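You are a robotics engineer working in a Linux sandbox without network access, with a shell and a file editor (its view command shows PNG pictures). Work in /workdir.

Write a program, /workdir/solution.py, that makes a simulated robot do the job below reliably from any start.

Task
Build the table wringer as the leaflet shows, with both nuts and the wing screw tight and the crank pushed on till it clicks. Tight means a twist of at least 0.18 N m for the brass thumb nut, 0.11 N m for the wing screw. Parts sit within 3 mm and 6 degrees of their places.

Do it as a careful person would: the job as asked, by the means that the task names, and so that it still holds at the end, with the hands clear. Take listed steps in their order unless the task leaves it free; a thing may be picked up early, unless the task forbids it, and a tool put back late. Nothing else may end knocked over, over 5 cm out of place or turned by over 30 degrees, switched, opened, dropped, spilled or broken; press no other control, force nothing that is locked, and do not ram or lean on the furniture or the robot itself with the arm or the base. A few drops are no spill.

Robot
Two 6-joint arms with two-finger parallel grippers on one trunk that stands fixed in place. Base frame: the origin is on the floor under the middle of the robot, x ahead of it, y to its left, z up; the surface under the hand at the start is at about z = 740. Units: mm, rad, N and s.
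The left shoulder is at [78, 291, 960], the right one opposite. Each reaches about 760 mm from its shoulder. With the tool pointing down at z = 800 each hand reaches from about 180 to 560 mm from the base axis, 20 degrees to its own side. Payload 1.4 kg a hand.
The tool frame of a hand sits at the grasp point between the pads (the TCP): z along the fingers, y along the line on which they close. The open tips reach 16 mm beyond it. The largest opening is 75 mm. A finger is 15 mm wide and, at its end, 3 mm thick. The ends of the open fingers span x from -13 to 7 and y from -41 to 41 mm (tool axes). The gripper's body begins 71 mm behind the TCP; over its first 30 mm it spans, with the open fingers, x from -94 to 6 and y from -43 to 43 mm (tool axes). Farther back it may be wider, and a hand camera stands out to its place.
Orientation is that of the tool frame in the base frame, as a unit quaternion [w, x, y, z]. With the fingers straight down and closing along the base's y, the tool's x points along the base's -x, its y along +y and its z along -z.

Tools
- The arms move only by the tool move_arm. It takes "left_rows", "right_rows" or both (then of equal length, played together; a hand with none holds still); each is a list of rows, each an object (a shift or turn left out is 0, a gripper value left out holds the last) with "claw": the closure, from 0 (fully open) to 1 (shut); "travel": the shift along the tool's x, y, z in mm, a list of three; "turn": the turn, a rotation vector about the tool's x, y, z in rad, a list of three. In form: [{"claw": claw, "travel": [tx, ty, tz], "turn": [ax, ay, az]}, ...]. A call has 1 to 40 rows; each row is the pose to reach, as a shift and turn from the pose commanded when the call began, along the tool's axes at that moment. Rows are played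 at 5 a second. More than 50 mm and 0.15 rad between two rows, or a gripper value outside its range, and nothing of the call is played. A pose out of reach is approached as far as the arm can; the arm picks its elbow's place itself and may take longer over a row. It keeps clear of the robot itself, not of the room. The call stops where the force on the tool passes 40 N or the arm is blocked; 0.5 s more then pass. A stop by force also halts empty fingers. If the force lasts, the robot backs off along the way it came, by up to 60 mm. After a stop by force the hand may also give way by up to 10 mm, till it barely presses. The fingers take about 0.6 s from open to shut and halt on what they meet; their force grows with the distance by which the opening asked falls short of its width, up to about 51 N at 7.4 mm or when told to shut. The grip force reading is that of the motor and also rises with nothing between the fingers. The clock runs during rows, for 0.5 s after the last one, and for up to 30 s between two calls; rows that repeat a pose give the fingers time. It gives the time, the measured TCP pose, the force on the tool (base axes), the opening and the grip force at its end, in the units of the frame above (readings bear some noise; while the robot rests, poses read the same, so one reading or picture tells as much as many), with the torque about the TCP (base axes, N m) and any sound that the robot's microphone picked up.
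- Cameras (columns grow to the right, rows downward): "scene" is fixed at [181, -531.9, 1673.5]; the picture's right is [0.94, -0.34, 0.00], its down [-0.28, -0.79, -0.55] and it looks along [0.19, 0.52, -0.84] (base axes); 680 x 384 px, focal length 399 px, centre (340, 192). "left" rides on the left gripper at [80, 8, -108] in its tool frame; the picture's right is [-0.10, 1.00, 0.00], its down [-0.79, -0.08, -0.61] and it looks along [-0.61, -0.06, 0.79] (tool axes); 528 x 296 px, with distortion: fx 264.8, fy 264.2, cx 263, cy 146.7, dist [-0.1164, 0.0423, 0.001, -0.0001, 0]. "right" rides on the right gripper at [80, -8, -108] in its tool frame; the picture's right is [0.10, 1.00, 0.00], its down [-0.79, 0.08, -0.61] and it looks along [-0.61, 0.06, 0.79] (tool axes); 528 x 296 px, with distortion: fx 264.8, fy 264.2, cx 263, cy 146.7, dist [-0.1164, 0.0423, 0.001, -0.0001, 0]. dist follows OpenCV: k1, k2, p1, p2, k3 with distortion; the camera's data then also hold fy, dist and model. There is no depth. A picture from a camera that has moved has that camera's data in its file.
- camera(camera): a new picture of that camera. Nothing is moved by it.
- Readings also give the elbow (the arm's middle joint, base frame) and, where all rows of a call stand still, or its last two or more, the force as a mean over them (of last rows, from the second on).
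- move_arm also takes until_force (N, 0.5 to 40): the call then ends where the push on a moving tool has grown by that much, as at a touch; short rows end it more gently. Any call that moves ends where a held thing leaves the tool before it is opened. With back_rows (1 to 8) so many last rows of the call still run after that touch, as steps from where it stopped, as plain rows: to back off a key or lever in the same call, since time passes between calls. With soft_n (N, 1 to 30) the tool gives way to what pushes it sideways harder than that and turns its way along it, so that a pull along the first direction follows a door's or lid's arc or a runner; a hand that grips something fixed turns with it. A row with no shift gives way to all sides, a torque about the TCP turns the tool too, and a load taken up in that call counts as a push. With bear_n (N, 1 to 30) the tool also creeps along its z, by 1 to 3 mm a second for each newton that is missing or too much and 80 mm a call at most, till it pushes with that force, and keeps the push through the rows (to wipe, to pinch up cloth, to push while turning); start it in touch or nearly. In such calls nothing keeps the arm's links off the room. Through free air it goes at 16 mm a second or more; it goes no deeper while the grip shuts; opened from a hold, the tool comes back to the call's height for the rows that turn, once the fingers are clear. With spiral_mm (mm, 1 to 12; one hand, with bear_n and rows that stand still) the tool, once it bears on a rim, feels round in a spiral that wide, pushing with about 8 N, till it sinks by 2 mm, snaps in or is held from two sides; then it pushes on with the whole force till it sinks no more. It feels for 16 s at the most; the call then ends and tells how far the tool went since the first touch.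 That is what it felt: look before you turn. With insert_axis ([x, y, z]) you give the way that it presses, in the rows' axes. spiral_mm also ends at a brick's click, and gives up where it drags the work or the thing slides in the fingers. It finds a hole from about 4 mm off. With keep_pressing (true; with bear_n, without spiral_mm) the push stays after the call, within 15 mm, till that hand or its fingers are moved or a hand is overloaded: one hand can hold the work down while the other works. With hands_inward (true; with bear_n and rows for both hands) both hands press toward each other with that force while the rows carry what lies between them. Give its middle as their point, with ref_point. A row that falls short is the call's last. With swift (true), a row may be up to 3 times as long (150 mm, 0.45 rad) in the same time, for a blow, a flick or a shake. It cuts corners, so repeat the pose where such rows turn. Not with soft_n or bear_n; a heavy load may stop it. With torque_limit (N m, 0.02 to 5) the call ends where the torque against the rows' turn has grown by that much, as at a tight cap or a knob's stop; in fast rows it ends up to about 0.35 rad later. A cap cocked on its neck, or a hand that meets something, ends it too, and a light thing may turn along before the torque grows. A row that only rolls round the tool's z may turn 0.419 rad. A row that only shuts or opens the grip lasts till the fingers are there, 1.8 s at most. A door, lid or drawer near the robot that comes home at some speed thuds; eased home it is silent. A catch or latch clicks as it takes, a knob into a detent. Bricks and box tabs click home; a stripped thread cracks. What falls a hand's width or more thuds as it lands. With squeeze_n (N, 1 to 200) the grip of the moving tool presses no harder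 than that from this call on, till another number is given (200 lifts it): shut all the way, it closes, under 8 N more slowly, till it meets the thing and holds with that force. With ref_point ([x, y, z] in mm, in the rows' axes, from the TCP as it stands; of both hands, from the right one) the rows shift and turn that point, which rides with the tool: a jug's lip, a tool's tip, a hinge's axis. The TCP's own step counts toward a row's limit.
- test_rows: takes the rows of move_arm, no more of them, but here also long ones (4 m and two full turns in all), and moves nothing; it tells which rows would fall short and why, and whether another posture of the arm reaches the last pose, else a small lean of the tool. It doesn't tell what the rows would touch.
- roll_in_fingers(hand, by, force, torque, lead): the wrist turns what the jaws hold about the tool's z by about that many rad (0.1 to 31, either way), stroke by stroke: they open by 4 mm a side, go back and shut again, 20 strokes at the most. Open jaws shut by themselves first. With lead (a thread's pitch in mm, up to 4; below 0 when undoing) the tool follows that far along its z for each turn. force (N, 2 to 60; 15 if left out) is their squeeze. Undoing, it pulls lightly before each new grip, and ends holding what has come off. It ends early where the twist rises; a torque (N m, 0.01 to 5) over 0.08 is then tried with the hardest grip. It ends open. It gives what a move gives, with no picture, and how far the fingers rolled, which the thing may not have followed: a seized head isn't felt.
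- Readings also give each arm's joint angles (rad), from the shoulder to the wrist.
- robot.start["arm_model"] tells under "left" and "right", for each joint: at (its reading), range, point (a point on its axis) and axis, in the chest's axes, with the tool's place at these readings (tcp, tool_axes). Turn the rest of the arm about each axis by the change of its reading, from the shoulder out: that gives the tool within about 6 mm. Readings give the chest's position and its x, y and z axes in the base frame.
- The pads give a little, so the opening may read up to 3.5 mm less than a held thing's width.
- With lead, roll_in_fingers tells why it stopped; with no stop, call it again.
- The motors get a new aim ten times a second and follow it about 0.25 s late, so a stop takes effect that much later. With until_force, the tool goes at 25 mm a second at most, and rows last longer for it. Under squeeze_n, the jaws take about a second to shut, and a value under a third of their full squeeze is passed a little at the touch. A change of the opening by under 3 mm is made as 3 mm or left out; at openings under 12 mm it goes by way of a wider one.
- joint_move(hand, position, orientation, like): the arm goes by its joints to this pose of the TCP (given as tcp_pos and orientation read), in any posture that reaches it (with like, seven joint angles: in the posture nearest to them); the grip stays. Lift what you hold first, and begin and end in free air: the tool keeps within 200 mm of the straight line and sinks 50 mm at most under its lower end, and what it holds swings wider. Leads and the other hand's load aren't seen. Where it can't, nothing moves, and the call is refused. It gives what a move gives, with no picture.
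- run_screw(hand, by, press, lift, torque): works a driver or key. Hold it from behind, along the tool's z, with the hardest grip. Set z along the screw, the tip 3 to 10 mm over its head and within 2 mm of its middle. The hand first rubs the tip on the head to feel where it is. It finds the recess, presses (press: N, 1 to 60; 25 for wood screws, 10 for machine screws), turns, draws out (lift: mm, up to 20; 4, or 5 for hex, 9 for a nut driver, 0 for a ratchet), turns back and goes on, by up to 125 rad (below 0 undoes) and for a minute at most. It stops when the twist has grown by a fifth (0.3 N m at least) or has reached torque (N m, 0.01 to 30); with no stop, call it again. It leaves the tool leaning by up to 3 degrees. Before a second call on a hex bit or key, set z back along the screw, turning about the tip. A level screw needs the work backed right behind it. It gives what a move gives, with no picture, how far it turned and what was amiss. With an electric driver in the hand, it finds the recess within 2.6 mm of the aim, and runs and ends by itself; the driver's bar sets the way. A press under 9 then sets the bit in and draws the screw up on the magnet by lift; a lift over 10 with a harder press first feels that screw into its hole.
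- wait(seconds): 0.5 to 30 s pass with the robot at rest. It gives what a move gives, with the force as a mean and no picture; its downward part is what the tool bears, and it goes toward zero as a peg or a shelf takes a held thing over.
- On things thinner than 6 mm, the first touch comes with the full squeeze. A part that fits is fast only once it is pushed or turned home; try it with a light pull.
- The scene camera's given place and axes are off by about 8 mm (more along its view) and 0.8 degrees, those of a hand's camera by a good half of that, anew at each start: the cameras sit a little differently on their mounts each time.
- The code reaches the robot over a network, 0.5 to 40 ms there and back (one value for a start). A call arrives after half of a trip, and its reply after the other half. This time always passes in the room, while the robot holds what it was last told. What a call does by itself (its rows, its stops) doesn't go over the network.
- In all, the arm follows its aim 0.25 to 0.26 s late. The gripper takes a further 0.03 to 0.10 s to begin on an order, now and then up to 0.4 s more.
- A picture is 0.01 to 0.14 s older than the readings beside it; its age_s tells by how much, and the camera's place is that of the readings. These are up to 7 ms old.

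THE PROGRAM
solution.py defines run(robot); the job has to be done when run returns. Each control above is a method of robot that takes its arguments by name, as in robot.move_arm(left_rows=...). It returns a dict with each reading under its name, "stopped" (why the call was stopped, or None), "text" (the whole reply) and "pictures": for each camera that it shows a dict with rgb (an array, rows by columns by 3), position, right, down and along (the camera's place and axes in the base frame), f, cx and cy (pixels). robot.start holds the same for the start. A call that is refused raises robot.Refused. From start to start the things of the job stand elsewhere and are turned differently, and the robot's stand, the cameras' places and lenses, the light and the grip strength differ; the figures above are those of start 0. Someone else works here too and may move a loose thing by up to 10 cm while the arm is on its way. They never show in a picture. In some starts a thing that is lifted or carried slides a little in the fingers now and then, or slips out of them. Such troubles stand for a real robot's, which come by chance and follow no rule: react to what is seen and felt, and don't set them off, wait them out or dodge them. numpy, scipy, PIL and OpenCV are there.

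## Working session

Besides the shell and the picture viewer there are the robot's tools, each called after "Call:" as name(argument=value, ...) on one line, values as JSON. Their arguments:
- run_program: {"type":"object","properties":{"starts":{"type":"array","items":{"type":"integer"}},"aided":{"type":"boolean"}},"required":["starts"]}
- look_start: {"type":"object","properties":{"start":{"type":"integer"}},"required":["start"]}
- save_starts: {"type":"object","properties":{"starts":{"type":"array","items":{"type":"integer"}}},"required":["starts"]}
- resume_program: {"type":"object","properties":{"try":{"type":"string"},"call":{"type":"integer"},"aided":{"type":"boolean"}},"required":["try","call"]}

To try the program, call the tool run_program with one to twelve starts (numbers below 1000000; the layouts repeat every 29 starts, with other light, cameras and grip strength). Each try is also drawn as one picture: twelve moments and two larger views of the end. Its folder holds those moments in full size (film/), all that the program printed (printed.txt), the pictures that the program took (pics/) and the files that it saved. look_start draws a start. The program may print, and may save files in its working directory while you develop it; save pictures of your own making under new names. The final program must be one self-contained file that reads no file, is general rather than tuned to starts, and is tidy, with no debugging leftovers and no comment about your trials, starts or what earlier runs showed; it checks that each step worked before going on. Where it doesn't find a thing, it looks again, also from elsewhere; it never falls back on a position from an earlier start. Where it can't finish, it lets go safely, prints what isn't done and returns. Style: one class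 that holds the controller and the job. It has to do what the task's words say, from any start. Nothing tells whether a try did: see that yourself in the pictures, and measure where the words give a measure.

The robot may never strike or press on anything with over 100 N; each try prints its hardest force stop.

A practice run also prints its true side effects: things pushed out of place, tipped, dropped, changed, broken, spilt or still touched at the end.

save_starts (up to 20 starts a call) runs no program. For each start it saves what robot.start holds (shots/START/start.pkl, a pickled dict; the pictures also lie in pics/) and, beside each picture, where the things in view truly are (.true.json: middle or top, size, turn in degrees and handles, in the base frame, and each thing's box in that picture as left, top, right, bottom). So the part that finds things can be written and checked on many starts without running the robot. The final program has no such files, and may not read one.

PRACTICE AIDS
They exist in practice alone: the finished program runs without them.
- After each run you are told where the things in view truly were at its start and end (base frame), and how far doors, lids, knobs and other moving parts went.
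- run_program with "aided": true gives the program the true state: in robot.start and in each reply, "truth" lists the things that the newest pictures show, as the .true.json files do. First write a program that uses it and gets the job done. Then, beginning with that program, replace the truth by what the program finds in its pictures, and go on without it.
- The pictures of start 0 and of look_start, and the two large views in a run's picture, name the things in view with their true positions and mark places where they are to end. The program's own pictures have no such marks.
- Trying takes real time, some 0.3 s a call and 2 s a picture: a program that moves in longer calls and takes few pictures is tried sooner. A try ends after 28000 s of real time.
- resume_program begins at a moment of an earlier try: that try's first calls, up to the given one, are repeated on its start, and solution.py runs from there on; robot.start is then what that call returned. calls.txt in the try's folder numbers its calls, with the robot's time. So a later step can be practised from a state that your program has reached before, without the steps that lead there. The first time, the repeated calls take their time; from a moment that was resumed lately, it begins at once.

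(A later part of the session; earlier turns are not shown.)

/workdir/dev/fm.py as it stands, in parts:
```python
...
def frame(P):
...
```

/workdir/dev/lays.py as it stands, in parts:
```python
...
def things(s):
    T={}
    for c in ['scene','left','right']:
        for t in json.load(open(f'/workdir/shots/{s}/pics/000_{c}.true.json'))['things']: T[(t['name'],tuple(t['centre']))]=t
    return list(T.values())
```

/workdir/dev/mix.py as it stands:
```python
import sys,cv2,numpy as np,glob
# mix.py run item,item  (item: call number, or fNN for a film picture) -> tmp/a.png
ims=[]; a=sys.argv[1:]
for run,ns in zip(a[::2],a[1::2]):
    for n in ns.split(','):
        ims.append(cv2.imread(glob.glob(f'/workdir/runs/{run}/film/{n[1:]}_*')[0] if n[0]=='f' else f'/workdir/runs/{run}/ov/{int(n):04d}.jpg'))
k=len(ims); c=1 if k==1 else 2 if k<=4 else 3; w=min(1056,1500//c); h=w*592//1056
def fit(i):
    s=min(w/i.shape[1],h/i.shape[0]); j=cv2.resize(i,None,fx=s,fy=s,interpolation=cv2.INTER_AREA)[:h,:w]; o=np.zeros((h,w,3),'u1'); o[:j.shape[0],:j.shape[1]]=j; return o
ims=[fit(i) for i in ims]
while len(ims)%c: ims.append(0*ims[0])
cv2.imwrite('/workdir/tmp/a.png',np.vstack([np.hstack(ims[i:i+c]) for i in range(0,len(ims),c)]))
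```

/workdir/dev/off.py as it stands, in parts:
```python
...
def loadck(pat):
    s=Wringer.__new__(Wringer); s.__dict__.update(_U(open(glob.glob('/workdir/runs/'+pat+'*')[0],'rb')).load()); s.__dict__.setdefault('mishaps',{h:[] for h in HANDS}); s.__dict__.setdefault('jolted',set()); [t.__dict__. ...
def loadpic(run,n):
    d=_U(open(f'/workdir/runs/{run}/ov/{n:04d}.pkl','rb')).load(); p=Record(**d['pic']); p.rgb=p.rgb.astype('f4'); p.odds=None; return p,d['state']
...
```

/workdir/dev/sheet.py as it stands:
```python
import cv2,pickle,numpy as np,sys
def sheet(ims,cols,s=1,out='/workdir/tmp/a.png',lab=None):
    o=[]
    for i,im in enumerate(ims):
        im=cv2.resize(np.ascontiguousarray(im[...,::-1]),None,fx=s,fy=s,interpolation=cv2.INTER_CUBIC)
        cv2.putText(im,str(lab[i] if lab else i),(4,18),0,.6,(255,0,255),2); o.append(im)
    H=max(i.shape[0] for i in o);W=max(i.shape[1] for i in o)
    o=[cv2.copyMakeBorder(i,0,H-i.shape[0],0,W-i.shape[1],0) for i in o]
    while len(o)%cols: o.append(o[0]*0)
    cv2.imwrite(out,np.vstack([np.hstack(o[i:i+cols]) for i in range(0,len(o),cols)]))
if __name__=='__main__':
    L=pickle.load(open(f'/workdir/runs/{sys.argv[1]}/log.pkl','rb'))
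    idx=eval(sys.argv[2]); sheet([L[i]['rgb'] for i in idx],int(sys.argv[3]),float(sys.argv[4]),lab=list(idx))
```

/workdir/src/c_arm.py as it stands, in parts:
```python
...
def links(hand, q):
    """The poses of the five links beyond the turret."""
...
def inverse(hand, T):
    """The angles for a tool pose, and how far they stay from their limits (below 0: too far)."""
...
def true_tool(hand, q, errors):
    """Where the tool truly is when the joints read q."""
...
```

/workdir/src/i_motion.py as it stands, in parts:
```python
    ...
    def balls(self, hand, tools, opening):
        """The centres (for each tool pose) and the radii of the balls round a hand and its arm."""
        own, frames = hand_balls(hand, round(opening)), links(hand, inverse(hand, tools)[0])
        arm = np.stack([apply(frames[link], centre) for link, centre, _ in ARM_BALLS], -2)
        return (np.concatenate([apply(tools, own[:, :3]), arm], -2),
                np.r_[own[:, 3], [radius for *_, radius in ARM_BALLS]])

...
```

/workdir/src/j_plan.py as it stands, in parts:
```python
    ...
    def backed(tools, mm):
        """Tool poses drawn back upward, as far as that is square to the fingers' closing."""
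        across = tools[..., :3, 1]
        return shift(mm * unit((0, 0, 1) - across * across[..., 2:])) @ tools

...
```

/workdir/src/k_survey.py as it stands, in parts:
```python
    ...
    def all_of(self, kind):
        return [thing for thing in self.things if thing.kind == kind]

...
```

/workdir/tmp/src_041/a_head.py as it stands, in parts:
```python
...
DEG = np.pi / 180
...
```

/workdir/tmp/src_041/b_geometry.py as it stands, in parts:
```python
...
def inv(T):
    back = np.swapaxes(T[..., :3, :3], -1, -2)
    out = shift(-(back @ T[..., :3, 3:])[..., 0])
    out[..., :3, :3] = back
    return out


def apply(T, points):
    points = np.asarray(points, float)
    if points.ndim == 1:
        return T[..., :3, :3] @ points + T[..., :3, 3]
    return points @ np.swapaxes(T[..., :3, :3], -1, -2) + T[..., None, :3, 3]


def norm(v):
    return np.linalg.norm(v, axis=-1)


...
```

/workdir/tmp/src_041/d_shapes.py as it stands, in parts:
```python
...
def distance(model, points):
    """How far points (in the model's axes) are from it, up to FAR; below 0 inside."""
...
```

View /workdir/tmp/a.png

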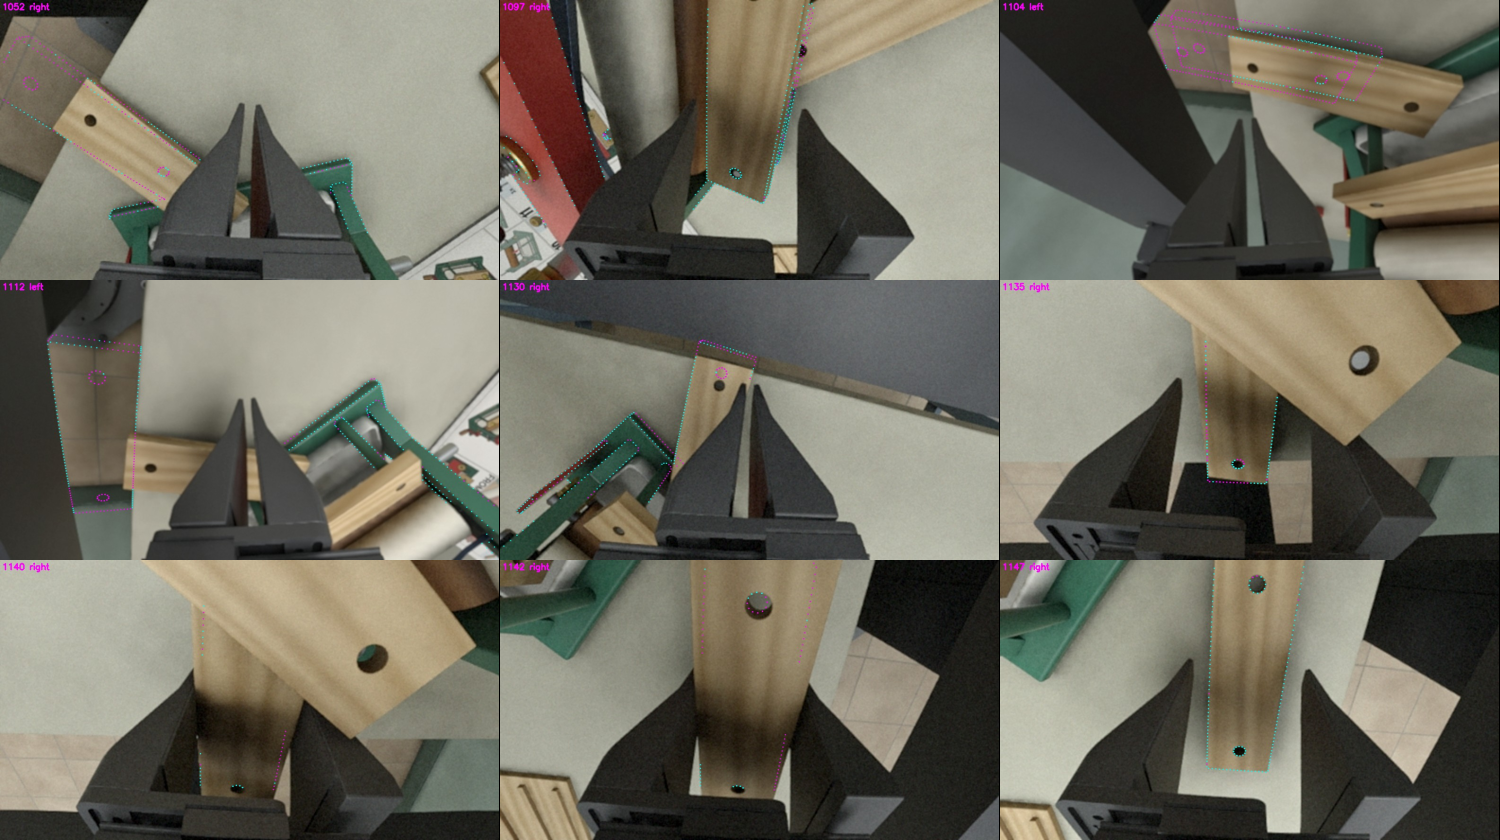

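```bash
cd /workdir; grep -n -E "SETBACK|TUG|INSTALL|> move|heard" runs/043_start225/log.txt | cut -c1-190 | head -60; n=$(grep -n "INSTALL spring" runs/043_start225/log.txt | head -1 | cut -d: -f1); tail -n +$n runs/043_start225/log.txt | cut -c1-170 | grep -v -E "appr" | head -75
```

```text
64:139 289s INSTALL pan [ 0.  0. 14.]
87:194 350s INSTALL bearing [100.   0.  58.]
110:243 430s INSTALL bearing [-100.    0.   58.]
111:243 430s TUG bearing left [675.4 121.  740. ] z [ 56. -32. -77.] y [50. 86.  0.] reach 0.129 tip [-0.7 -0.3  6.5]
123:256 470s TUG bearing left [497.4 221.8 740. ] z [ 24. -10. -97.] y [38. 92.  0.] reach 0.722 tip [-1.7 -0.3  4.4]
147:294 522s INSTALL wooden roller [ 0.  0. 80.]
168:343 586s INSTALL top roller [  0.   0. 124.]
187:388 647s INSTALL block [100.    0.  123.5]
203:422 691s INSTALL block [-100.     0.   123.5]
229:472 766s INSTALL spring [  0.   0. 145.]
245:499 805s INSTALL beam [  0.   0. 176.]
263:531 847s INSTALL collar [100.  -16.5 192. ]
267:534 854s   > move_arm | stops so far: 1, the hardest at 49 N stopped in row 3 (right hand): the force on the tool passed its limit at 49 N (the readings are from after the stop); the com
268:535 856s   > move_arm | stops so far: 2, the hardest at 53 N stopped in row 5 (right hand): the force on the tool passed its limit at 53 N (the readings are from after the stop); the com
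269:535 856s SETBACK the right hand was stopped: stopped in row 5 (right hand): the force on the tool passed its limit at 53 N (the readings are from after the stop); the commanded pose is n
273:540 871s INSTALL collar [100.  -16.5 192. ]
277:549 890s SETBACK the right hand does not get to where it was sent
278:549 890s INSTALL collar [100.  -16.5 192. ]
305:576 924s INSTALL collar [-100.    16.5  192. ]
332:610 990s SETBACK the collar can't be made out in the fingers
336:619 1010s INSTALL collar [-100.    16.5  192. ]
356:643 1050s   > move_arm | the left tool went since the first touch: [-2.3, -4.2, -25.7] stops so far: 2, the hardest at 53 N stopped in row 1 (left hand): it sank and bears again, or is h
365:648 1055s INSTALL nut [100.  -16.5 204. ]
400:702 1160s   > move_arm | heard: thud stops so far: 2, the hardest at 53 N
442:723 1200s SETBACK the nut does not get tight
447:725 1204s INSTALL nut [100.  -16.5 204. ]
500:828 1421s   > move_arm | heard: thud stops so far: 2, the hardest at 53 N
537:848 1464s SETBACK the nut does not get tight
548:852 1473s INSTALL nut [100.  -16.5 204. ]
569:875 1504s   > move_arm | heard: thud stops so far: 2, the hardest at 53 N
605:892 1542s SETBACK the nut does not sit in its place
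618:902 1572s INSTALL nut [100.  -16.5 204. ]
626:911 1594s SETBACK the nut is not where it was
666:945 1688s INSTALL nut [100.  -16.5 204. ]
674:955 1709s SETBACK the nut is not where it was
678:958 1714s INSTALL nut [100.  -16.5 204. ]
684:965 1729s SETBACK the nut is not where it was
472 766s INSTALL spring [  0.   0. 145.]
472 766s PLAN spring left cost 3.1 tilt 10 lean 0 at [ 0.5  0.  16. ] [339.7 480.3 740. ] -> [374.3  60.9 885. ] cpu 0.0
472 766s   route cpu 1.0 rows None
475 774s   meas 475 spring share 0.94 n 159 sur 0  [ 0.5  0.9 -0.3] [0.  0.  0.1]
478 778s   shut 11.2 [1.2, 0.3, 3.8]
480 780s   load 480 spring share 0.64 n 73 w 11.2 [-0.1 -0.1  0.1] [ 0.1 -1.3  0. ]
483 789s   meas 483 frame share 0.84 n 213 sur 3  [-1.6  1.   0.4] [0.1 0.1 0.1]
483 789s   load 483 spring share 0.83 n 72 w 11.2 [-0.2 -0.  -0.6] [ 0.2 -0.2 -0.1]
487 793s   meas 487 frame share 0.90 n 225 sur 2  [-0.5  0.6  0.9] [ 0.1 -0.   0.1]
487 793s   load 487 spring share 0.69 n 73 w 11.2 [ 0.  -0.   0.3] [-0.1 -1.  -0.1]
492 798s   creep to 25.0 True -0.1,-1.1,36.4 0.2,0.6,35.3 -0.5,-1.1,31.0 0.0,0.1,30.0 0.2,-0.1,27.4 -0.2,0.5,24.2 F [3.3, -3.9, 0.7]
496 802s   creep to -1.0 True 0.1,0.2,6.8 0.5,0.9,5.1 -0.1,0.4,1.9 0.1,0.5,-0.3 F [-0.4, 0.3, 1.6]
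499 805s   meas 499 frame share 0.88 n 252 sur 1  [-0.6 -0.   0.7] [-0.   0.   0.1]
499 805s   GAUGE 499 spring [ 1.5  0.1 -4.2] True 0.89/149 [-0.3 -0.  -0.6]
499 805s CK spring cpu 147 rss 345
499 805s INSTALL beam [  0.   0. 176.]
499 805s PLAN beam right cost 4.0 tilt 20 lean 0 at [-19.3   0.   10.1] [ 399.8 -479.8  740. ] -> [374.4  60.9 916. ] cpu 0.0
504 816s   meas 504 beam share 0.99 n 191 sur 1  [ 0.2 -0.9 -0.8] [-0.  -0.1  0.2]
509 822s   shut 53.8 [-2.4, -0.3, 3.2]
511 824s   load 511 beam share 0.95 n 184 w 53.8 [-0.6 -0.1  0.5] [-0.   0.  -0.1]
513 829s   meas 513 frame share 0.00 n 0 sur 0 BAD [0. 0. 0.] [0. 0. 0.]
513 829s   meas 513 frame share 0.00 n 0 sur 0 BAD [0. 0. 0.] [0. 0. 0.]
513 829s   load 513 beam share 0.96 n 184 w 53.8 [-0.7 -0.   0.6] [-0.2 -0.  -0. ]
517 833s   meas 517 frame share 0.00 n 0 sur 0 BAD [-0.  -0.6 -0.1] [-0. -0.  0.]
517 833s   meas 517 frame share 0.00 n 0 sur 0 BAD [-0.  -0.6 -0.1] [-0. -0.  0.]
517 833s   load 517 beam share 0.97 n 184 w 53.8 [-0.7 -0.   0.6] [-0.1 -0.1 -0. ]
522 837s   creep to 37.0 True 1.0,0.8,47.2 -0.4,-0.1,48.3 -0.1,-0.4,45.4 -0.2,-0.3,40.4 -0.6,0.0,38.7 0.2,-0.2,34.8 F [9.0, 9.1, -0.7]
528 844s   creep to -1.0 True -0.2,0.2,4.3 -1.1,-0.2,3.4 -1.1,0.0,2.3 -1.2,0.1,0.5 -0.7,0.7,-0.4 F [7.7, 7.6, 5.2]
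531 847s   meas 531 frame share 0.91 n 133 sur 1  [ 1.  -0.2  0.1] [-0.  -0.1  0. ]
531 847s   meas 531 beam share 0.99 n 178 sur 2  [ 1.1  0.7 -0.4] [-0.   0.   0.1]
531 847s   GAUGE 531 beam [-1.  -0.7 -0.2] True 0.99/176 [   0.1    0.  -179.9]
531 847s CK beam cpu 148 rss 345
531 847s INSTALL collar [100.  -16.5 192. ]
531 847s PLAN collar right cost 3.0 tilt 10 lean 0 at [-0.1  0.  11. ] [ 283.2 -143.6  740. ] -> [318.6 -23.7 932. ] cpu 0.4
532 853s   ARRIVAL right [-6.6 -5.   4.6]
533 853s   meas 533 collar share 0.93 n 65 sur 0  [ 0.1  0.9 -0. ] [ 0. -0.  0.]
534 854s   > move_arm | stops so far: 1, the hardest at 49 N stopped in row 3 (right hand): the force on the tool passed its limit at 49 N (the readings are from after th
535 856s   > move_arm | stops so far: 2, the hardest at 53 N stopped in row 5 (right hand): the force on the tool passed its limit at 53 N (the readings are from after th
535 856s SETBACK the right hand was stopped: stopped in row 5 (right hand): the force on the tool passed its limit at 53 N (the readings are from after the stop); the com
539 871s   ARRIVAL left [-6.2 -4.6  1.3]
540 871s   meas 540 frame share 0.72 n 372 sur 0  [-0.4 -0.1  0.5] [ 0.1  0.  -0.1]
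540 871s   meas 540 beam share 0.14 n 220 sur 0 BAD [-0.1  0.   0.1] [-0.  -0.  -0.1]
540 871s INSTALL collar [100.  -16.5 192. ]
540 871s PLAN collar right cost 3.0 tilt 10 lean 0 at [-0.1  0.  11. ] [ 283.1 -143.   740. ] -> [318.2 -23.2 932. ] cpu 0.3
543 884s   ARRIVAL right [ 8.7 -9.8  0.1]
544 884s   meas 544 collar share 0.96 n 68 sur 2  [-1.8  1.7 -0.1] [-0.  0. -0.]
549 890s SETBACK the right hand does not get to where it was sent
549 890s INSTALL collar [100.  -16.5 192. ]
549 890s PLAN collar right cost 3.0 tilt 10 lean 0 at [-0.1  0.  11. ] [ 281.5 -141.4  740. ] -> [318.3 -23.2 932. ] cpu 0.4
550 894s   ARRIVAL right [-7.8  7.1 -0.4]
551 894s   meas 551 collar share 0.89 n 73 sur 8  [-5.3 -0.2  0.1] [-0.   0.1  0. ]
556 900s   shut 18.8 [-0.5, -0.2, 0.5]
558 902s   load 558 collar share 0.99 n 57 w 18.8 [1.1 0.  0. ] [-0.   0.7  0. ]
560 908s   meas 560 frame share 0.41 n 328 sur 1 BAD [-0.9  0.4  0.8] [0.1 0.1 0. ]
560 908s   meas 560 beam share 0.18 n 268 sur 1 BAD [-0.3  1.1 -0.4] [ 0.   0.1 -0. ]
560 908s   meas 560 frame share 0.24 n 280 sur 31 BAD [-16.5  27.5   7.6] [ 2.8  2.  -0.4]
560 908s   meas 560 beam share 0.29 n 307 sur 19 BAD [ 2.2 17.2 -1.9] [ 2.  -0.   1.2]
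560 908s   meas 560 frame share 0.37 n 332 sur 0 BAD [ 2.6  0.2 -0.8] [ 0.2 -0.3  0.1]
560 908s   load 560 collar share 0.98 n 57 w 18.8 [1.1 0.  0. ] [-0.1  0.9  0. ]
564 912s   meas 564 frame share 0.21 n 368 sur 1 BAD [ 1.2 -4.1 -0.6] [-0.3 -0.2  0.2]
564 912s   meas 564 beam share 0.20 n 282 sur 17 BAD [ 1.5 11.  -0.7] [ 1.2 -0.1  0.2]
564 912s   meas 564 frame share 0.22 n 367 sur 1 BAD [ 1.3 -5.5  0.2] [-0.6 -0.1 -0. ]
564 912s   meas 564 beam share 0.32 n 288 sur 12 BAD [ 2.4 14.4 -1.2] [ 1.9 -0.2  0.9]
564 912s   meas 564 frame share 0.40 n 320 sur 1 BAD [-3.9  4.4  2. ] [ 0.4  0.5 -0.2]
564 912s   load 564 collar share 0.99 n 57 w 18.8 [1.  0.  0.1] [-0.   0.8  0. ]
569 917s   creep to 21.0 True 0.3,-0.2,34.9 0.0,0.2,31.9 0.1,0.4,30.1 -0.1,-0.0,27.5 -0.1,0.0,25.2 0.4,-1.0,21.7 F [6.7, 6.6, 1.6]
573 921s   creep to -1.0 True -0.5,0.4,5.6 -0.0,0.1,3.7 0.7,-0.2,0.2 -0.5,0.4,-0.3 F [4.6, 4.0, 2.2]
576 924s   meas 576 frame share 0.30 n 363 sur 4 BAD [-2.1 -7.9  2.5] [-1.1  0.5 -0.1]
576 924s   meas 576 beam share 0.31 n 297 sur 14 BAD [ 2.3 15.6 -1.5] [ 2.  -0.1  1. ]
576 924s   meas 576 frame share 0.34 n 364 sur 4 BAD [-0.8 -8.8  3.4] [-1.3  0.5 -0.4]
576 924s   meas 576 beam share 0.31 n 297 sur 9 BAD [ 2.2 15.8 -1.4] [ 2.2 -0.2  1. ]
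576 924s   GAUGE 576 collar [-0.5  0.  -0.5] True 0.96/42 [  1.7  -3.1 134.9]
576 924s CK collar cpu 154 rss 345
576 924s INSTALL collar [-100.    16.5  192. ]
576 924s PLAN collar right cost 3.0 tilt 38 lean 0 at [-0.3  0.  10.9] [ 681.2 -389.2  740. ] -> [ 370. -120.  740.] cpu 0.9
```

```bash
cd /workdir; python3 dev/mix.py 043_start225 531,533,540,544,551,560,576,610,648; cat src/c_arm.py
```

```text
# ---------------------------------------------------------------------------------------------
# The arm. Its six angles are: turret, shoulder, elbow, wrist pitch, wrist yaw and roll.

DOWN = np.diag([-1.0, 1.0, -1.0, 1.0])
WRIST_TO_TCP = np.array([-44.0, 0.0, -166.3])
JOINT_LIMITS = np.array([1.7, 2.059, 2.9, 1.536, 1.536, 2.059])
UPPER_ARM, FOREARM, FOREARM_BEND = 264.0, np.hypot(245, 60), np.arctan2(60, 245)
LINK_MASSES = ((1.3, (0, 0, 140)), (1.0, (130, 0, 50)), (0.45, (10, 0, -55)),
               (0.4, (0, 0, -20)), (0.7, (-10, 0, -90)))

# The errors of an arm that the filter estimates, and how large they may be at first.
OFFSET, LOCAL, FLEX, STAND, TOOL = (slice(0, 6), slice(6, 12), slice(12, 16), slice(16, 21),
                                    slice(21, 26))
ARM_SPREAD = np.r_[np.array([1.2, 1.2, 1.2, 2.2, 2.2, 2.2]) * DEG, [0.1 * DEG] * 6,
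                   np.array([0.1, 0.1, 0.3, 0.5]) * DEG, [7, 7, 5, 0.7 * DEG, 0.7 * DEG],
                   [1, 1, 1, 0.2 * DEG, 0.2 * DEG]]
ARM_USUAL = np.r_[np.zeros(12), np.array([0.05, 0.05, 0.3, 1.0]) * DEG, np.zeros(10)]


def shoulder(hand):
    return np.array([60.0, 300.0 * SIDE[hand], 960.0])


def links(hand, q):
    """The poses of the five links beyond the turret."""
    q = np.moveaxis(q, -1, 0)
    upper = shift(shoulder(hand)) @ spin("z", q[0]) @ shift(20, 0, 0) @ spin("y", q[1])
    fore = upper @ shift(0, 0, UPPER_ARM) @ spin("y", q[2] - np.pi / 2)
    pitch = fore @ shift(245, 0, 60) @ spin("y", q[3] - np.pi / 2)
    yaw = pitch @ shift(0, 0, -74) @ spin("x", q[4])
    return [upper, fore, pitch, yaw, yaw @ spin("z", q[5])]


def forward(hand, q):
    return links(hand, q)[-1] @ shift(WRIST_TO_TCP) @ DOWN


def inverse(hand, T):
    """The angles for a tool pose, and how far they stay from their limits (below 0: too far)."""
    M = (T @ DOWN)[..., :3, :3]
    wrist = T[..., :3, 3] - M @ WRIST_TO_TCP - shoulder(hand)
    turret = np.arctan2(wrist[..., 1], wrist[..., 0])
    N = spin("z", -turret)[..., :3, :3] @ M
    yaw = -np.arcsin(np.clip(N[..., 1, 2], -1, 1))
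    lean = np.arctan2(N[..., 0, 2], N[..., 2, 2])
    roll = np.arctan2(N[..., 1, 0], N[..., 1, 1])
    out = norm(wrist[..., :2]) - 20 + 74 * np.sin(lean)
    up = wrist[..., 2] + 74 * np.cos(lean)
    span = np.hypot(out, up)
    bend = np.arccos(np.clip((span ** 2 - UPPER_ARM ** 2 - FOREARM ** 2)
                             / (2 * UPPER_ARM * FOREARM), -1, 1))
    lift = np.arctan2(out, up) - np.arctan2(FOREARM * np.sin(bend),
                                            UPPER_ARM + FOREARM * np.cos(bend))
    elbow = bend + FOREARM_BEND
    pitch = lean + np.pi - lift - elbow
    q = np.stack([turret, lift, elbow, pitch, yaw, roll], -1)
    return q, np.min([(JOINT_LIMITS - abs(q)).min(-1), lift + 1.2, (UPPER_ARM + FOREARM - span) / 150], 0)


def joint_span(a, b):
    """Roughly how far the hand goes between two postures."""
    return norm((a - b) * (330, 330, 300, 200, 170, 120))


def true_tool(hand, q, errors):
    """Where the tool truly is when the joints read q."""
    frames = links(hand, q)
    torques = []
    for joint, axis in enumerate((1, 1, 1, 0)):
        lever = sum(mass * (apply(T, centre) - frames[joint][..., :3, 3])
                    for T, (mass, centre) in zip(frames[joint:], LINK_MASSES[joint:]))
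        torques.append((np.cross(lever, [0, 0, -9.81e-3]) * frames[joint][..., :3, axis]).sum(-1))
    bent = q + errors[..., OFFSET] + errors[..., LOCAL]
    bent[..., 1:5] += errors[..., FLEX] * np.stack(torques, -1)
    none = np.zeros(errors.shape[:-1] + (1,))
    stand = about(shoulder(hand), twist(np.concatenate([errors[..., STAND], none], -1)))
    return stand @ forward(hand, bent) @ twist(np.concatenate([errors[..., TOOL], none], -1))


def pointing(hand, x, y, z, yaw, tilt):
    """A tool pose; y and the yaw (degrees) count toward the hand's own side."""
    return flat(x, y * SIDE[hand], yaw * SIDE[hand] * DEG, z) @ spin("y", -tilt * DEG) @ DOWN


PARKED = {hand: pointing(hand, 220, 520, 1020, 40, 10) for hand in HANDS}

# Cuts through a finger: place along the tool's z, reach along its -x, thickness.
FINGER = np.array([(16, -4.5, 2.8), (1, -17, 5.3), (-12, -29, 7.5), (-30, -48, 14.5),
                   (-50, -90, 23), (-65, -94, 29)])
FINGER_BACK = 6.5
CAMERA_MOUNT = {"left": (79.8, 7.9, -108.2, -0.4969, -0.5472, 1.602),
                "right": (79.8, -7.8, -107.0, -0.5339, -0.4835, 1.4159)}


def finger_cuts(width, side):
    """The four corners of each cut through one finger."""
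    return np.array([[(x, side * (width / 2 + y), z) for x in (reach, FINGER_BACK) for y in (0, t)]
                     for z, reach, t in FINGER])


@lru_cache(None)
def hand_balls(hand, width):
    """The hand as balls (x, y, z, radius) in the tool's axes."""
    balls = []
    for z in (14.6, 10, 5, 0, -5, -11, -17, -24, -31, -39, -48, -56):
        reach, thick = (np.interp(-z, -FINGER[:, 0], FINGER[:, k]) for k in (1, 2))
        r = min(thick / 2, 9)
        for x in np.linspace(reach + r, FINGER_BACK - r, int((FINGER_BACK - reach) / (r + 2)) + 1):
            for y in {r, thick - r}:
                balls += [(x, side * (width / 2 + y), z, r) for side in (1, -1)]
    balls += [(x, y, z, 9) for x in np.linspace(-85, -2, 7) for y in np.linspace(-40, 40, 7)
              for z in (-66, -78)]
    balls += [(-44, 0, z, 33) for z in (-105, -130, -155, -180)]
    eye = 8 * SIDE[hand]
    balls += [(x, eye * x / 80, -117, 9) for x in (0, 15, 30, 45, 60, 72)]
    balls.append((87, eye, -117, 21))
    return np.array(balls)


# Balls round the forearm and the wrist: link, centre and radius.
ARM_BALLS = [(1, (x, 0, 60), 40) for x in (40, 90, 140, 195)] + [
    (1, (245, 20, 60), 38), (1, (245, -20, 60), 38),
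    (2, (0, 0, -35), 36), (2, (0, 0, -74), 36), (2, (35, 0, -74), 33), (2, (62, 0, -74), 33)]

[ WARN:0@0.032] global loadsave.cpp:275 findDecoder imread_('/workdir/runs/043_start225/ov/0610.jpg'): can't open/read file: check file path/integrity
Traceback (most recent call last):
  File "/workdir/dev/mix.py", line 10, in <module>
    ims=[fit(i) for i in ims]
         ~~~^^^
  File "/workdir/dev/mix.py", line 9, in fit
    s=min(w/i.shape[1],h/i.shape[0]); j=cv2.resize(i,None,fx=s,fy=s,interpolation=cv2.INTER_AREA)[:h,:w]; o=np.zeros((h,w,3),'u1'); o[:j.shape[0],:j.shape[1]]=j; return o
            ^^^^^^^
AttributeError: 'NoneType' object has no attribute 'shape'
```

View /workdir/tmp/a.png

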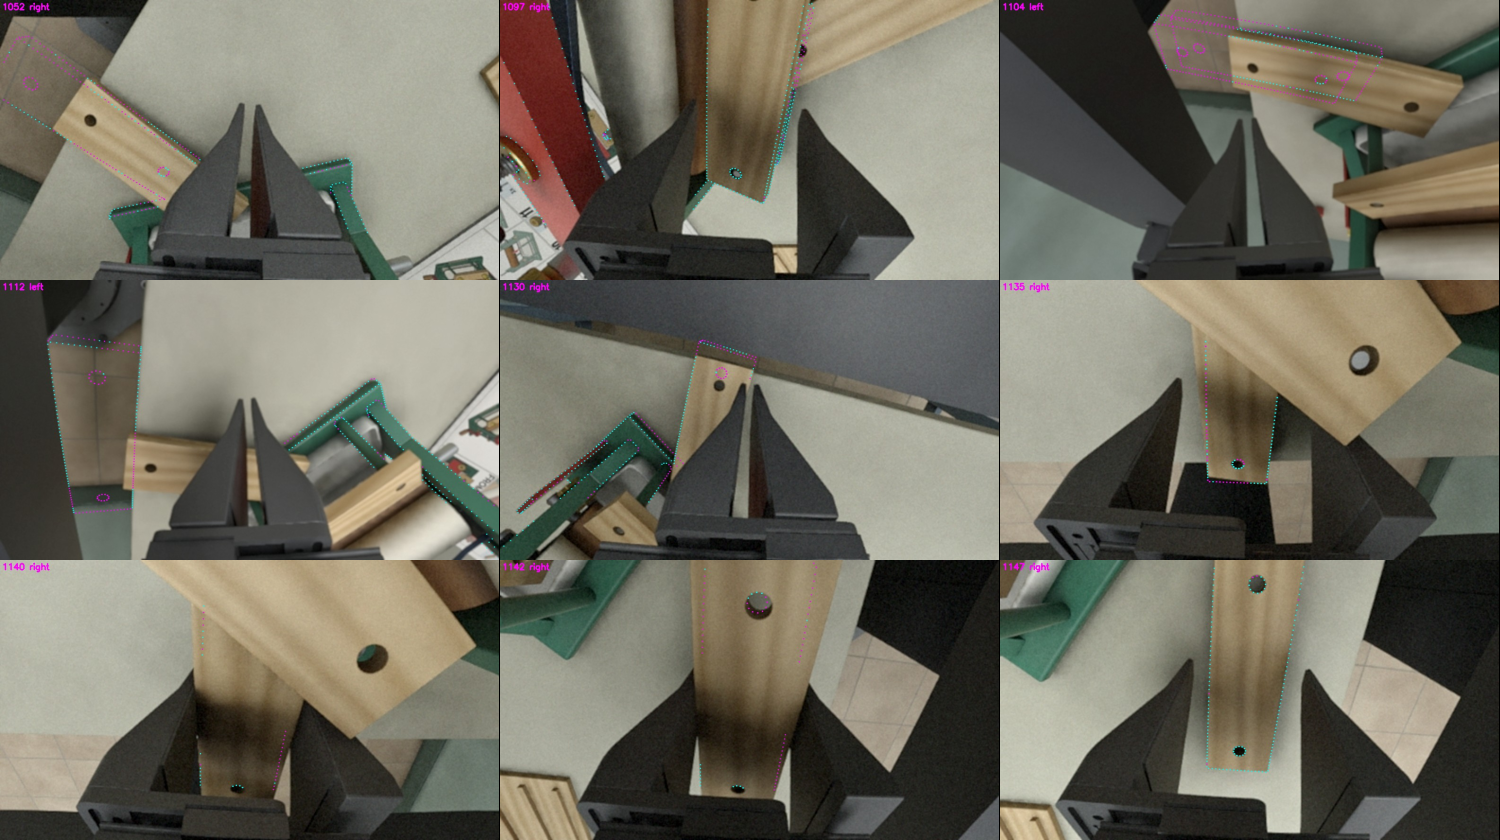

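```bash
cd /workdir; python3 - <<'E'
s=open('dev/mix.py').read()
s=s.replace("f'/workdir/runs/{run}/ov/{int(n):04d}.jpg'))","min(glob.glob(f'/workdir/runs/{run}/ov/*.jpg'),key=lambda f:abs(int(f[-8:-4])-int(n)))))")
open('dev/mix.py','w').write(s)
E
python3 dev/mix.py 043_start225 531,533,540,544,551,560,576,610,648
```

```text
(no output)
```

View /workdir/tmp/a.png

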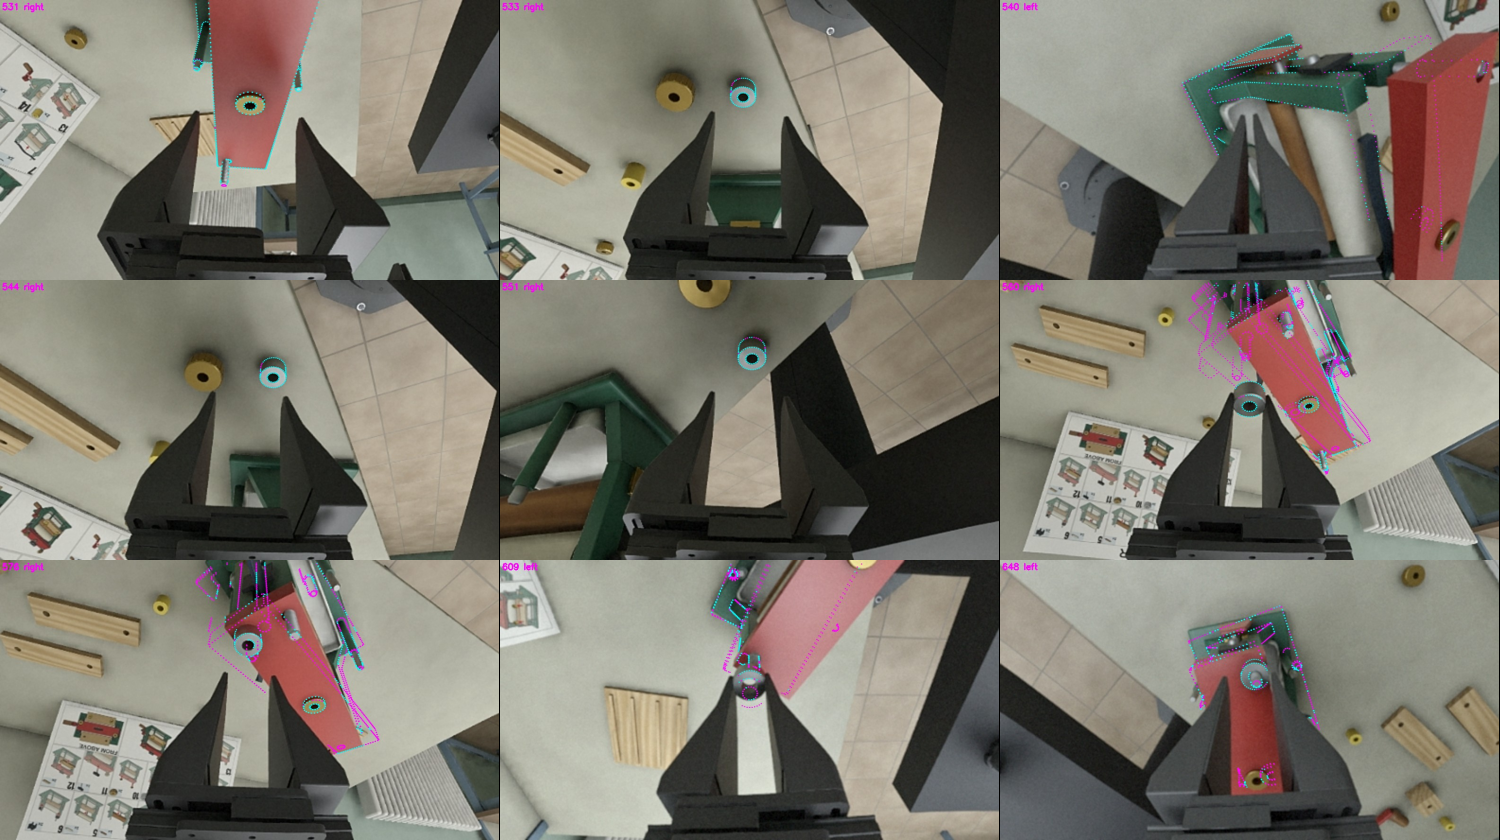

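```bash
cd /workdir; sed -n '531,552p' runs/043_start225/calls.txt | cut -c1-200; cat > tmp/c225.py <<'E'
exec(open('/workdir/dev/off.py').read())
run='043_start225'
s=loadck(run+'/ck0531')
for n in (533,544,551):
    pic,st=loadpic(run,n); s.things=st['things']; s.frame=s.things[0]; s.errors=st['errors']
    h=pic.hand; T=true_tool(h,pic.q,s.errors[h]); print(n,T[:3,3],pic.q/DEG)
    for dz in (0,-8,-16,-24,-40):
        T2=s.backed(T,dz)
        c,r=s.balls(h,T2[None],43)
        out=[]
        for t in s.things:
            if t.kind in('frame','beam','spring'):
                g=distance(t.model,apply(inv(t.pose),c[0]))-r; k=g.argmin(); out.append((t.kind,round(g[k],1),k-len(r),apply(inv(T2),c[0,k]).round(),r[k]))
        print('  ',dz,out)
    F=links(h,inverse(h,T)[0]); b=s.all_of('beam')[0]
    P=np.r_[apply(b.pose,b.model.corners[:8]),apply(s.frame.pose,[(100,-16.5,219),(-100,16.5,219)])]
    P=P[np.argsort(norm(P-F[3][:3,3]))[:5]]
    print(' in tool',apply(inv(T),P).round().tolist()); print(' in link2',apply(inv(F[2]),P).round().tolist());print(' in link3',apply(inv(F[3]),P).round().tolist())
E
python3 tmp/c225.py
```

```text
531 847.4 s camera
532 852.9 s move_arm
533 852.9 s camera
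534 854.3 s move_arm
535 856.1 s move_arm
536 858.8 s move_arm
537 863.5 s move_arm
538 868.6 s move_arm
539 871.0 s move_arm
540 871.0 s camera
541 877.0 s move_arm
542 879.3 s move_arm
543 883.9 s move_arm
544 883.9 s camera
545 885.3 s move_arm
546 887.0 s move_arm
547 887.9 s move_arm
548 888.8 s move_arm
549 890.3 s move_arm
550 894.2 s move_arm
551 894.2 s camera
552 895.5 s move_arm
533 [ 275.52 -149.54  804.38] [ 36.7   14.25 131.12  27.8    3.25  22.35]
   0 [('frame', np.float64(24.0), np.int64(-10), array([  36.,   52., -422.]), np.float64(40.0)), ('beam', np.float64(24.0), np.int64(-10), array([  36.,   52., -422.]), np.float64(40.0)), ('spring', np.float64(24.0), np.int64(-10), array([  36.,   52., -422.]), np.float64(40.0))]
   -8 [('frame', np.float64(24.0), np.int64(-10), array([  30.,   50., -425.]), np.float64(40.0)), ('beam', np.float64(24.0), np.int64(-10), array([  30.,   50., -425.]), np.float64(40.0)), ('spring', np.float64(24.0), np.int64(-10), array([  30.,   50., -425.]), np.float64(40.0))]
   -16 [('frame', np.float64(24.0), np.int64(-10), array([  24.,   48., -428.]), np.float64(40.0)), ('beam', np.float64(24.0), np.int64(-10), array([  24.,   48., -428.]), np.float64(40.0)), ('spring', np.float64(24.0), np.int64(-10), array([  24.,   48., -428.]), np.float64(40.0))]
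   -24 [('frame', np.float64(24.0), np.int64(-10), array([  18.,   45., -431.]), np.float64(40.0)), ('beam', np.float64(19.7), np.int64(-1), array([-101.,  -25., -166.]), np.float64(33.0)), ('spring', np.float64(24.0), np.int64(-10), array([  18.,   45., -431.]), np.float64(40.0))]
   -40 [('frame', np.float64(24.0), np.int64(-10), array([   6.,   40., -435.]), np.float64(40.0)), ('beam', np.float64(13.6), np.int64(-1), array([-101.,  -25., -166.]), np.float64(33.0)), ('spring', np.float64(21.5), np.int64(-1), array([-101.,  -25., -166.]), np.float64(33.0))]
 in tool [[-133.0, 35.0, -110.0], [-138.0, -19.0, -110.0], [-151.0, 26.0, -135.0], [-131.0, 35.0, -94.0], [-136.0, -19.0, -94.0]]
 in link2 [[67.0, 71.0, -126.0], [94.0, 24.0, -129.0], [88.0, 68.0, -101.0], [65.0, 71.0, -142.0], [92.0, 24.0, -145.0]]
 in link3 [[67.0, 68.0, -56.0], [94.0, 21.0, -57.0], [88.0, 66.0, -32.0], [65.0, 67.0, -72.0], [92.0, 20.0, -73.0]]
544 [ 290.74 -153.72  799.88] [ 36.19  14.94 131.66  23.79  -0.67  20.37]
   0 [('frame', np.float64(24.0), np.int64(-10), array([  32.,   29., -428.]), np.float64(40.0)), ('beam', np.float64(24.0), np.int64(-10), array([  32.,   29., -428.]), np.float64(40.0)), ('spring', np.float64(24.0), np.int64(-10), array([  32.,   29., -428.]), np.float64(40.0))]
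   -8 [('frame', np.float64(24.0), np.int64(-10), array([  26.,   27., -431.]), np.float64(40.0)), ('beam', np.float64(24.0), np.int64(-10), array([  26.,   27., -431.]), np.float64(40.0)), ('spring', np.float64(24.0), np.int64(-10), array([  26.,   27., -431.]), np.float64(40.0))]
   -16 [('frame', np.float64(24.0), np.int64(-10), array([  20.,   24., -433.]), np.float64(40.0)), ('beam', np.float64(23.3), np.int64(-1), array([-102.,  -23., -166.]), np.float64(33.0)), ('spring', np.float64(24.0), np.int64(-10), array([  20.,   24., -433.]), np.float64(40.0))]
   -24 [('frame', np.float64(24.0), np.int64(-10), array([  14.,   22., -436.]), np.float64(40.0)), ('beam', np.float64(19.1), np.int64(-1), array([-101.,  -23., -166.]), np.float64(33.0)), ('spring', np.float64(24.0), np.int64(-10), array([  14.,   22., -436.]), np.float64(40.0))]
   -40 [('frame', np.float64(24.0), np.int64(-10), array([   1.,   17., -439.]), np.float64(40.0)), ('beam', np.float64(13.8), np.int64(-1), array([-101.,  -23., -166.]), np.float64(33.0)), ('spring', np.float64(23.8), np.int64(-1), array([-101.,  -23., -166.]), np.float64(33.0))]
 in tool [[-137.0, -6.0, -112.0], [-130.0, 47.0, -117.0], [-149.0, 36.0, -140.0], [-135.0, -5.0, -96.0], [-127.0, 48.0, -101.0]]
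 in link2 [[89.0, 28.0, -129.0], [62.0, 75.0, -124.0], [84.0, 72.0, -100.0], [86.0, 28.0, -144.0], [60.0, 75.0, -140.0]]
 in link3 [[89.0, 28.0, -54.0], [62.0, 75.0, -50.0], [84.0, 72.0, -26.0], [86.0, 29.0, -70.0], [60.0, 75.0, -65.0]]
551 [ 274.42 -135.67  799.53] [ 38.78  14.7  131.42  33.5   12.73  81.98]
   0 [('frame', np.float64(24.0), np.int64(-10), array([ -86.,  118., -406.]), np.float64(40.0)), ('beam', np.float64(24.0), np.int64(-10), array([ -86.,  118., -406.]), np.float64(40.0)), ('spring', np.float64(24.0), np.int64(-10), array([ -86.,  118., -406.]), np.float64(40.0))]
   -8 [('frame', np.float64(24.0), np.int64(-10), array([ -87.,  112., -410.]), np.float64(40.0)), ('beam', np.float64(24.0), np.int64(-10), array([ -87.,  112., -410.]), np.float64(40.0)), ('spring', np.float64(24.0), np.int64(-10), array([ -87.,  112., -410.]), np.float64(40.0))]
   -16 [('frame', np.float64(24.0), np.int64(-10), array([ -89.,  106., -413.]), np.float64(40.0)), ('beam', np.float64(20.1), np.int64(-1), array([ -51.,  -62., -166.]), np.float64(33.0)), ('spring', np.float64(24.0), np.int64(-10), array([ -89.,  106., -413.]), np.float64(40.0))]
   -24 [('frame', np.float64(24.0), np.int64(-10), array([ -90.,   99., -416.]), np.float64(40.0)), ('beam', np.float64(17.0), np.int64(-1), array([ -51.,  -62., -166.]), np.float64(33.0)), ('spring', np.float64(22.6), np.int64(-1), array([ -51.,  -62., -166.]), np.float64(33.0))]
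   -40 [('frame', np.float64(22.8), np.int64(-1), array([ -51.,  -62., -166.]), np.float64(33.0)), ('beam', np.float64(14.5), np.int64(-1), array([ -51.,  -62., -166.]), np.float64(33.0)), ('spring', np.float64(10.9), np.int64(-1), array([ -51.,  -62., -166.]), np.float64(33.0))]
 in tool [[-102.0, -78.0, -114.0], [-106.0, -95.0, -140.0], [-58.0, -108.0, -124.0], [-98.0, -78.0, -98.0], [-55.0, -108.0, -108.0]]
 in link2 [[84.0, 59.0, -115.0], [101.0, 55.0, -88.0], [109.0, 11.0, -115.0], [84.0, 59.0, -131.0], [109.0, 11.0, -131.0]]
 in link3 [[84.0, 48.0, -53.0], [101.0, 51.0, -26.0], [109.0, 1.0, -42.0], [84.0, 45.0, -68.0], [109.0, -2.0, -58.0]]
```

```bash
cd /workdir; n=$(grep -n "INSTALL pan" runs/043_start226/log.txt | head -1 | cut -d: -f1); tail -n +$n runs/043_start226/log.txt | cut -c1-150 | grep -v -E "appr|meas [0-9]+ frame" | head -90;  python3 dev/mix.py 043_start226 143,148,157,160,196,201,206,210,217
```

```text
141 332s INSTALL pan [ 0.  0. 14.]
141 332s PLAN pan left cost 2.6 tilt 10 lean 0 at [-20.   48.6  13. ] [300.3 628.4 740. ] -> [357.5 181.3 762. ] cpu 0.3
143 347s   meas 143 pan share 0.95 n 582 sur 1  [-0.7 -0.1 -0.5] [ 0.   0.2 -0.2]
147 352s   shut 2.6 [0.4, -0.5, 2.5]
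149 354s   load 149 pan share 0.83 n 596 w 2.2 [-0.7 -0.1  0.5] [-0.1 -0.1  0.1]
151 359s   load 151 pan share 0.73 n 595 w 2.2 [-0.5  0.2  0.6] [-0.1 -0.1 -0. ]
157 366s   load 157 pan share 0.13 n 572 w 2.6 [-0.5  0.2  0.6] [-0.1 -0.1 -0. ]
158 370s SETBACK the pan can't be made out in the fingers
158 370s RECOVER
160 375s   load 160 pan share 0.77 n 590 w 2.6 [-3.6 -0.1  3.2] [ 0.8 21.9  0.1]
165 382s   meas 165 pan share 0.87 n 675 sur 4  [ 3.3 -0.2  0.4] [-0.1  0.2  0.4]
165 382s INSTALL pan [ 0.  0. 14.]
165 382s PLAN pan left cost 3.7 tilt 20 lean 0 at [20.  48.6 13. ] [299.2 631.  740. ] -> [360.2 182.4 779. ] cpu 0.3
168 385s   meas 168 pan share 0.97 n 551 sur 1  [ 1.1  0.1 -0.7] [0.1 0.  0.2]
172 390s   shut 2.2 [-4.6, -5.7, 3.2]
173 393s   > move_arm | stopped in row 8 (left hand): the held thing left the tool; the commanded pose is now the measured one
173 393s SETBACK the pan slipped from the fingers
173 393s RECOVER
179 404s   meas 179 pan share 0.95 n 388 sur 2  [ 5.5  0.  -0.8] [ 0.1 -0.   0. ]
179 404s INSTALL pan [ 0.  0. 14.]
179 404s PLAN pan left cost 3.7 tilt 20 lean 0 at [20.  48.6 13. ] [310.7 633.2 740. ] -> [360.2 182.3 779. ] cpu 0.3
183 414s   meas 183 pan share 0.97 n 556 sur 4  [ 3.   2.4 -0.1] [ 0.  -0.   0.6]
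186 418s   shut 2.2 [-2.6, -3.5, 3.2]
188 420s   load 188 pan share 0.81 n 541 w 2.2 [ 0.5  0.2 -0.3] [ 0.3 -0.1 -0.1]
190 426s   load 190 pan share 0.84 n 540 w 2.2 [ 0.7  0.4 -0.5] [ 0.4 -0.   0. ]
196 433s   load 196 pan share 0.09 n 543 w 2.6 [ 0.7  0.4 -0.5] [ 0.4 -0.   0. ]
197 436s SETBACK the pan can't be made out in the fingers
197 436s RECOVER
198 440s   > move_arm | stops so far: 1, the hardest at 40 N stopped in row 19 (left hand): the force on the tool passed its limit at 40 N (the readin
198 440s RECOVER
201 446s   load 201 pan share 0.06 n 544 w 2.2 [ 0.7  0.4 -0.5] [ 0.4 -0.   0. ]
206 453s   meas 206 pan share 0.92 n 549 sur 6  [ 7.4 -1.3  0.9] [-0.1 -0.1  0.8]
217 472s INSTALL pan [ 0.  0. 14.]
217 472s PLAN pan left cost 3.8 tilt 0 lean 0 at [-43.   48.6  13. ] [305.7 639.6 740. ] -> [360.4 181.5 754. ] cpu 0.3
221 482s   meas 221 pan share 0.75 n 743 sur 3  [-3.8 -0.4 -0.1] [0.  0.1 0. ]
225 487s   shut 2.2 [0.7, 0.7, 3.4]
227 489s   load 227 pan share 0.84 n 468 w 2.2 [-2.9  0.  -0.2] [-0.5 -0.6 -0.2]
228 492s   > move_arm | stops so far: 1, the hardest at 40 N stopped in row 8 (left hand): the held thing left the tool; the commanded pose is now the
228 492s SETBACK the pan slipped from the fingers
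228 492s RECOVER
231 499s   meas 231 pan share 0.64 n 706 sur 6 BAD [-3.3  4.6  1.7] [-0.4 -0.1 -3.6]
231 499s INSTALL pan [ 0.  0. 14.]
231 499s PLAN pan left cost 4.1 tilt 20 lean 0 at [20.  48.6 13. ] [372.5 554.1 740. ] -> [360.3 181.5 779. ] cpu 0.3
235 508s   meas 235 pan share 0.53 n 472 sur 9 BAD [-4.1  4.4  2.6] [-0.4 -0.2  0. ]
235 508s   meas 235 pan share 0.55 n 486 sur 6  [4.8 4.  2.2] [-0.3 -0.2  0. ]
240 514s   shut 2.2 [-0.2, -0.6, 23.3]
242 516s   load 242 pan share 0.80 n 399 w 2.2 [-10.5   0.7   1.2] [-0.4  6.  -0.2]
244 521s   load 244 pan share 0.82 n 384 w 2.6 [-4.  -0.3  3.4] [ 0.5 -8.5  0.1]
250 529s   load 250 pan share 0.75 n 388 w 2.6 [-0.  -0.   0.2] [-0.  -0.  -0.1]
256 535s   creep to 156.0 True 2.2,-0.1,171.7 2.3,0.7,165.9 1.9,-1.0,163.9 3.4,-0.8,161.3 3.1,-0.6,158.7 3.4,-0.2,156.0 F [0.3, 0.3, 2.3]
260 539s   load 260 pan share 0.79 n 386 w 2.6 [-0.  -0.1  0.2] [ 0.1 -0.  -0.1]
266 545s   creep to 98.0 True 2.7,-0.3,113.0 2.5,-0.6,108.1 2.8,0.1,104.7 3.3,-0.2,103.0 2.5,0.2,99.8 1.6,0.6,97.5 F [0.0, -0.8, 1.3]
273 551s   creep to 68.0 True 1.8,-0.2,83.7 2.3,-0.5,78.7 2.7,-0.2,76.0 3.5,-0.4,74.1 2.6,-0.3,70.9 2.7,-0.0,68.2 F [-0.3, 0.5, 1.1]
277 556s   creep to 25.0 True -0.0,-0.6,30.4 1.3,-0.0,27.8 0.3,0.3,25.9 F [-0.1, 0.2, 2.7]
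280 559s   GAUGE 280 pan [-0.5  4.1 -4.4] True 0.80/394 [-2.  -1.2 -0.9]
282 563s   GAUGE 282 pan [ 1.1  3.1 -6.1] True 0.66/710 0.26/783 0.09/779 0.06/765 0.04/755 [ 0.2 -2.1 -1.1]
282 563s SETBACK the pan does not sit in its place
Traceback (most recent call last):
  File "solution.py", line 2995, in run
    try: script(s)
         ~~~~~~^^^
  File "solution.py", line 2999, in script
    def script(s): s.job()
                   ~~~~~^^
  File "solution.py", line 2982, in job
    for sp in L[n-getattr(s,'redo',0):upto]: s.persist(s.install,sp)
                                             ~~~~~~~~~^^^^^^^^^^^^^^
  File "solution.py", line 2824, in persist
    return action(*arguments)
  File "solution.py", line 2975, in install
    try: super().install(sp)
         ~~~~~~~~~~~~~~~^^^^
  File "solution.py", line 2783, in install
    raise Setback(f"the {thing.kind} does not sit in its place")
<run_path>.Setback: the pan does not sit in its place

282 563s CK crash cpu 242 rss 522
```

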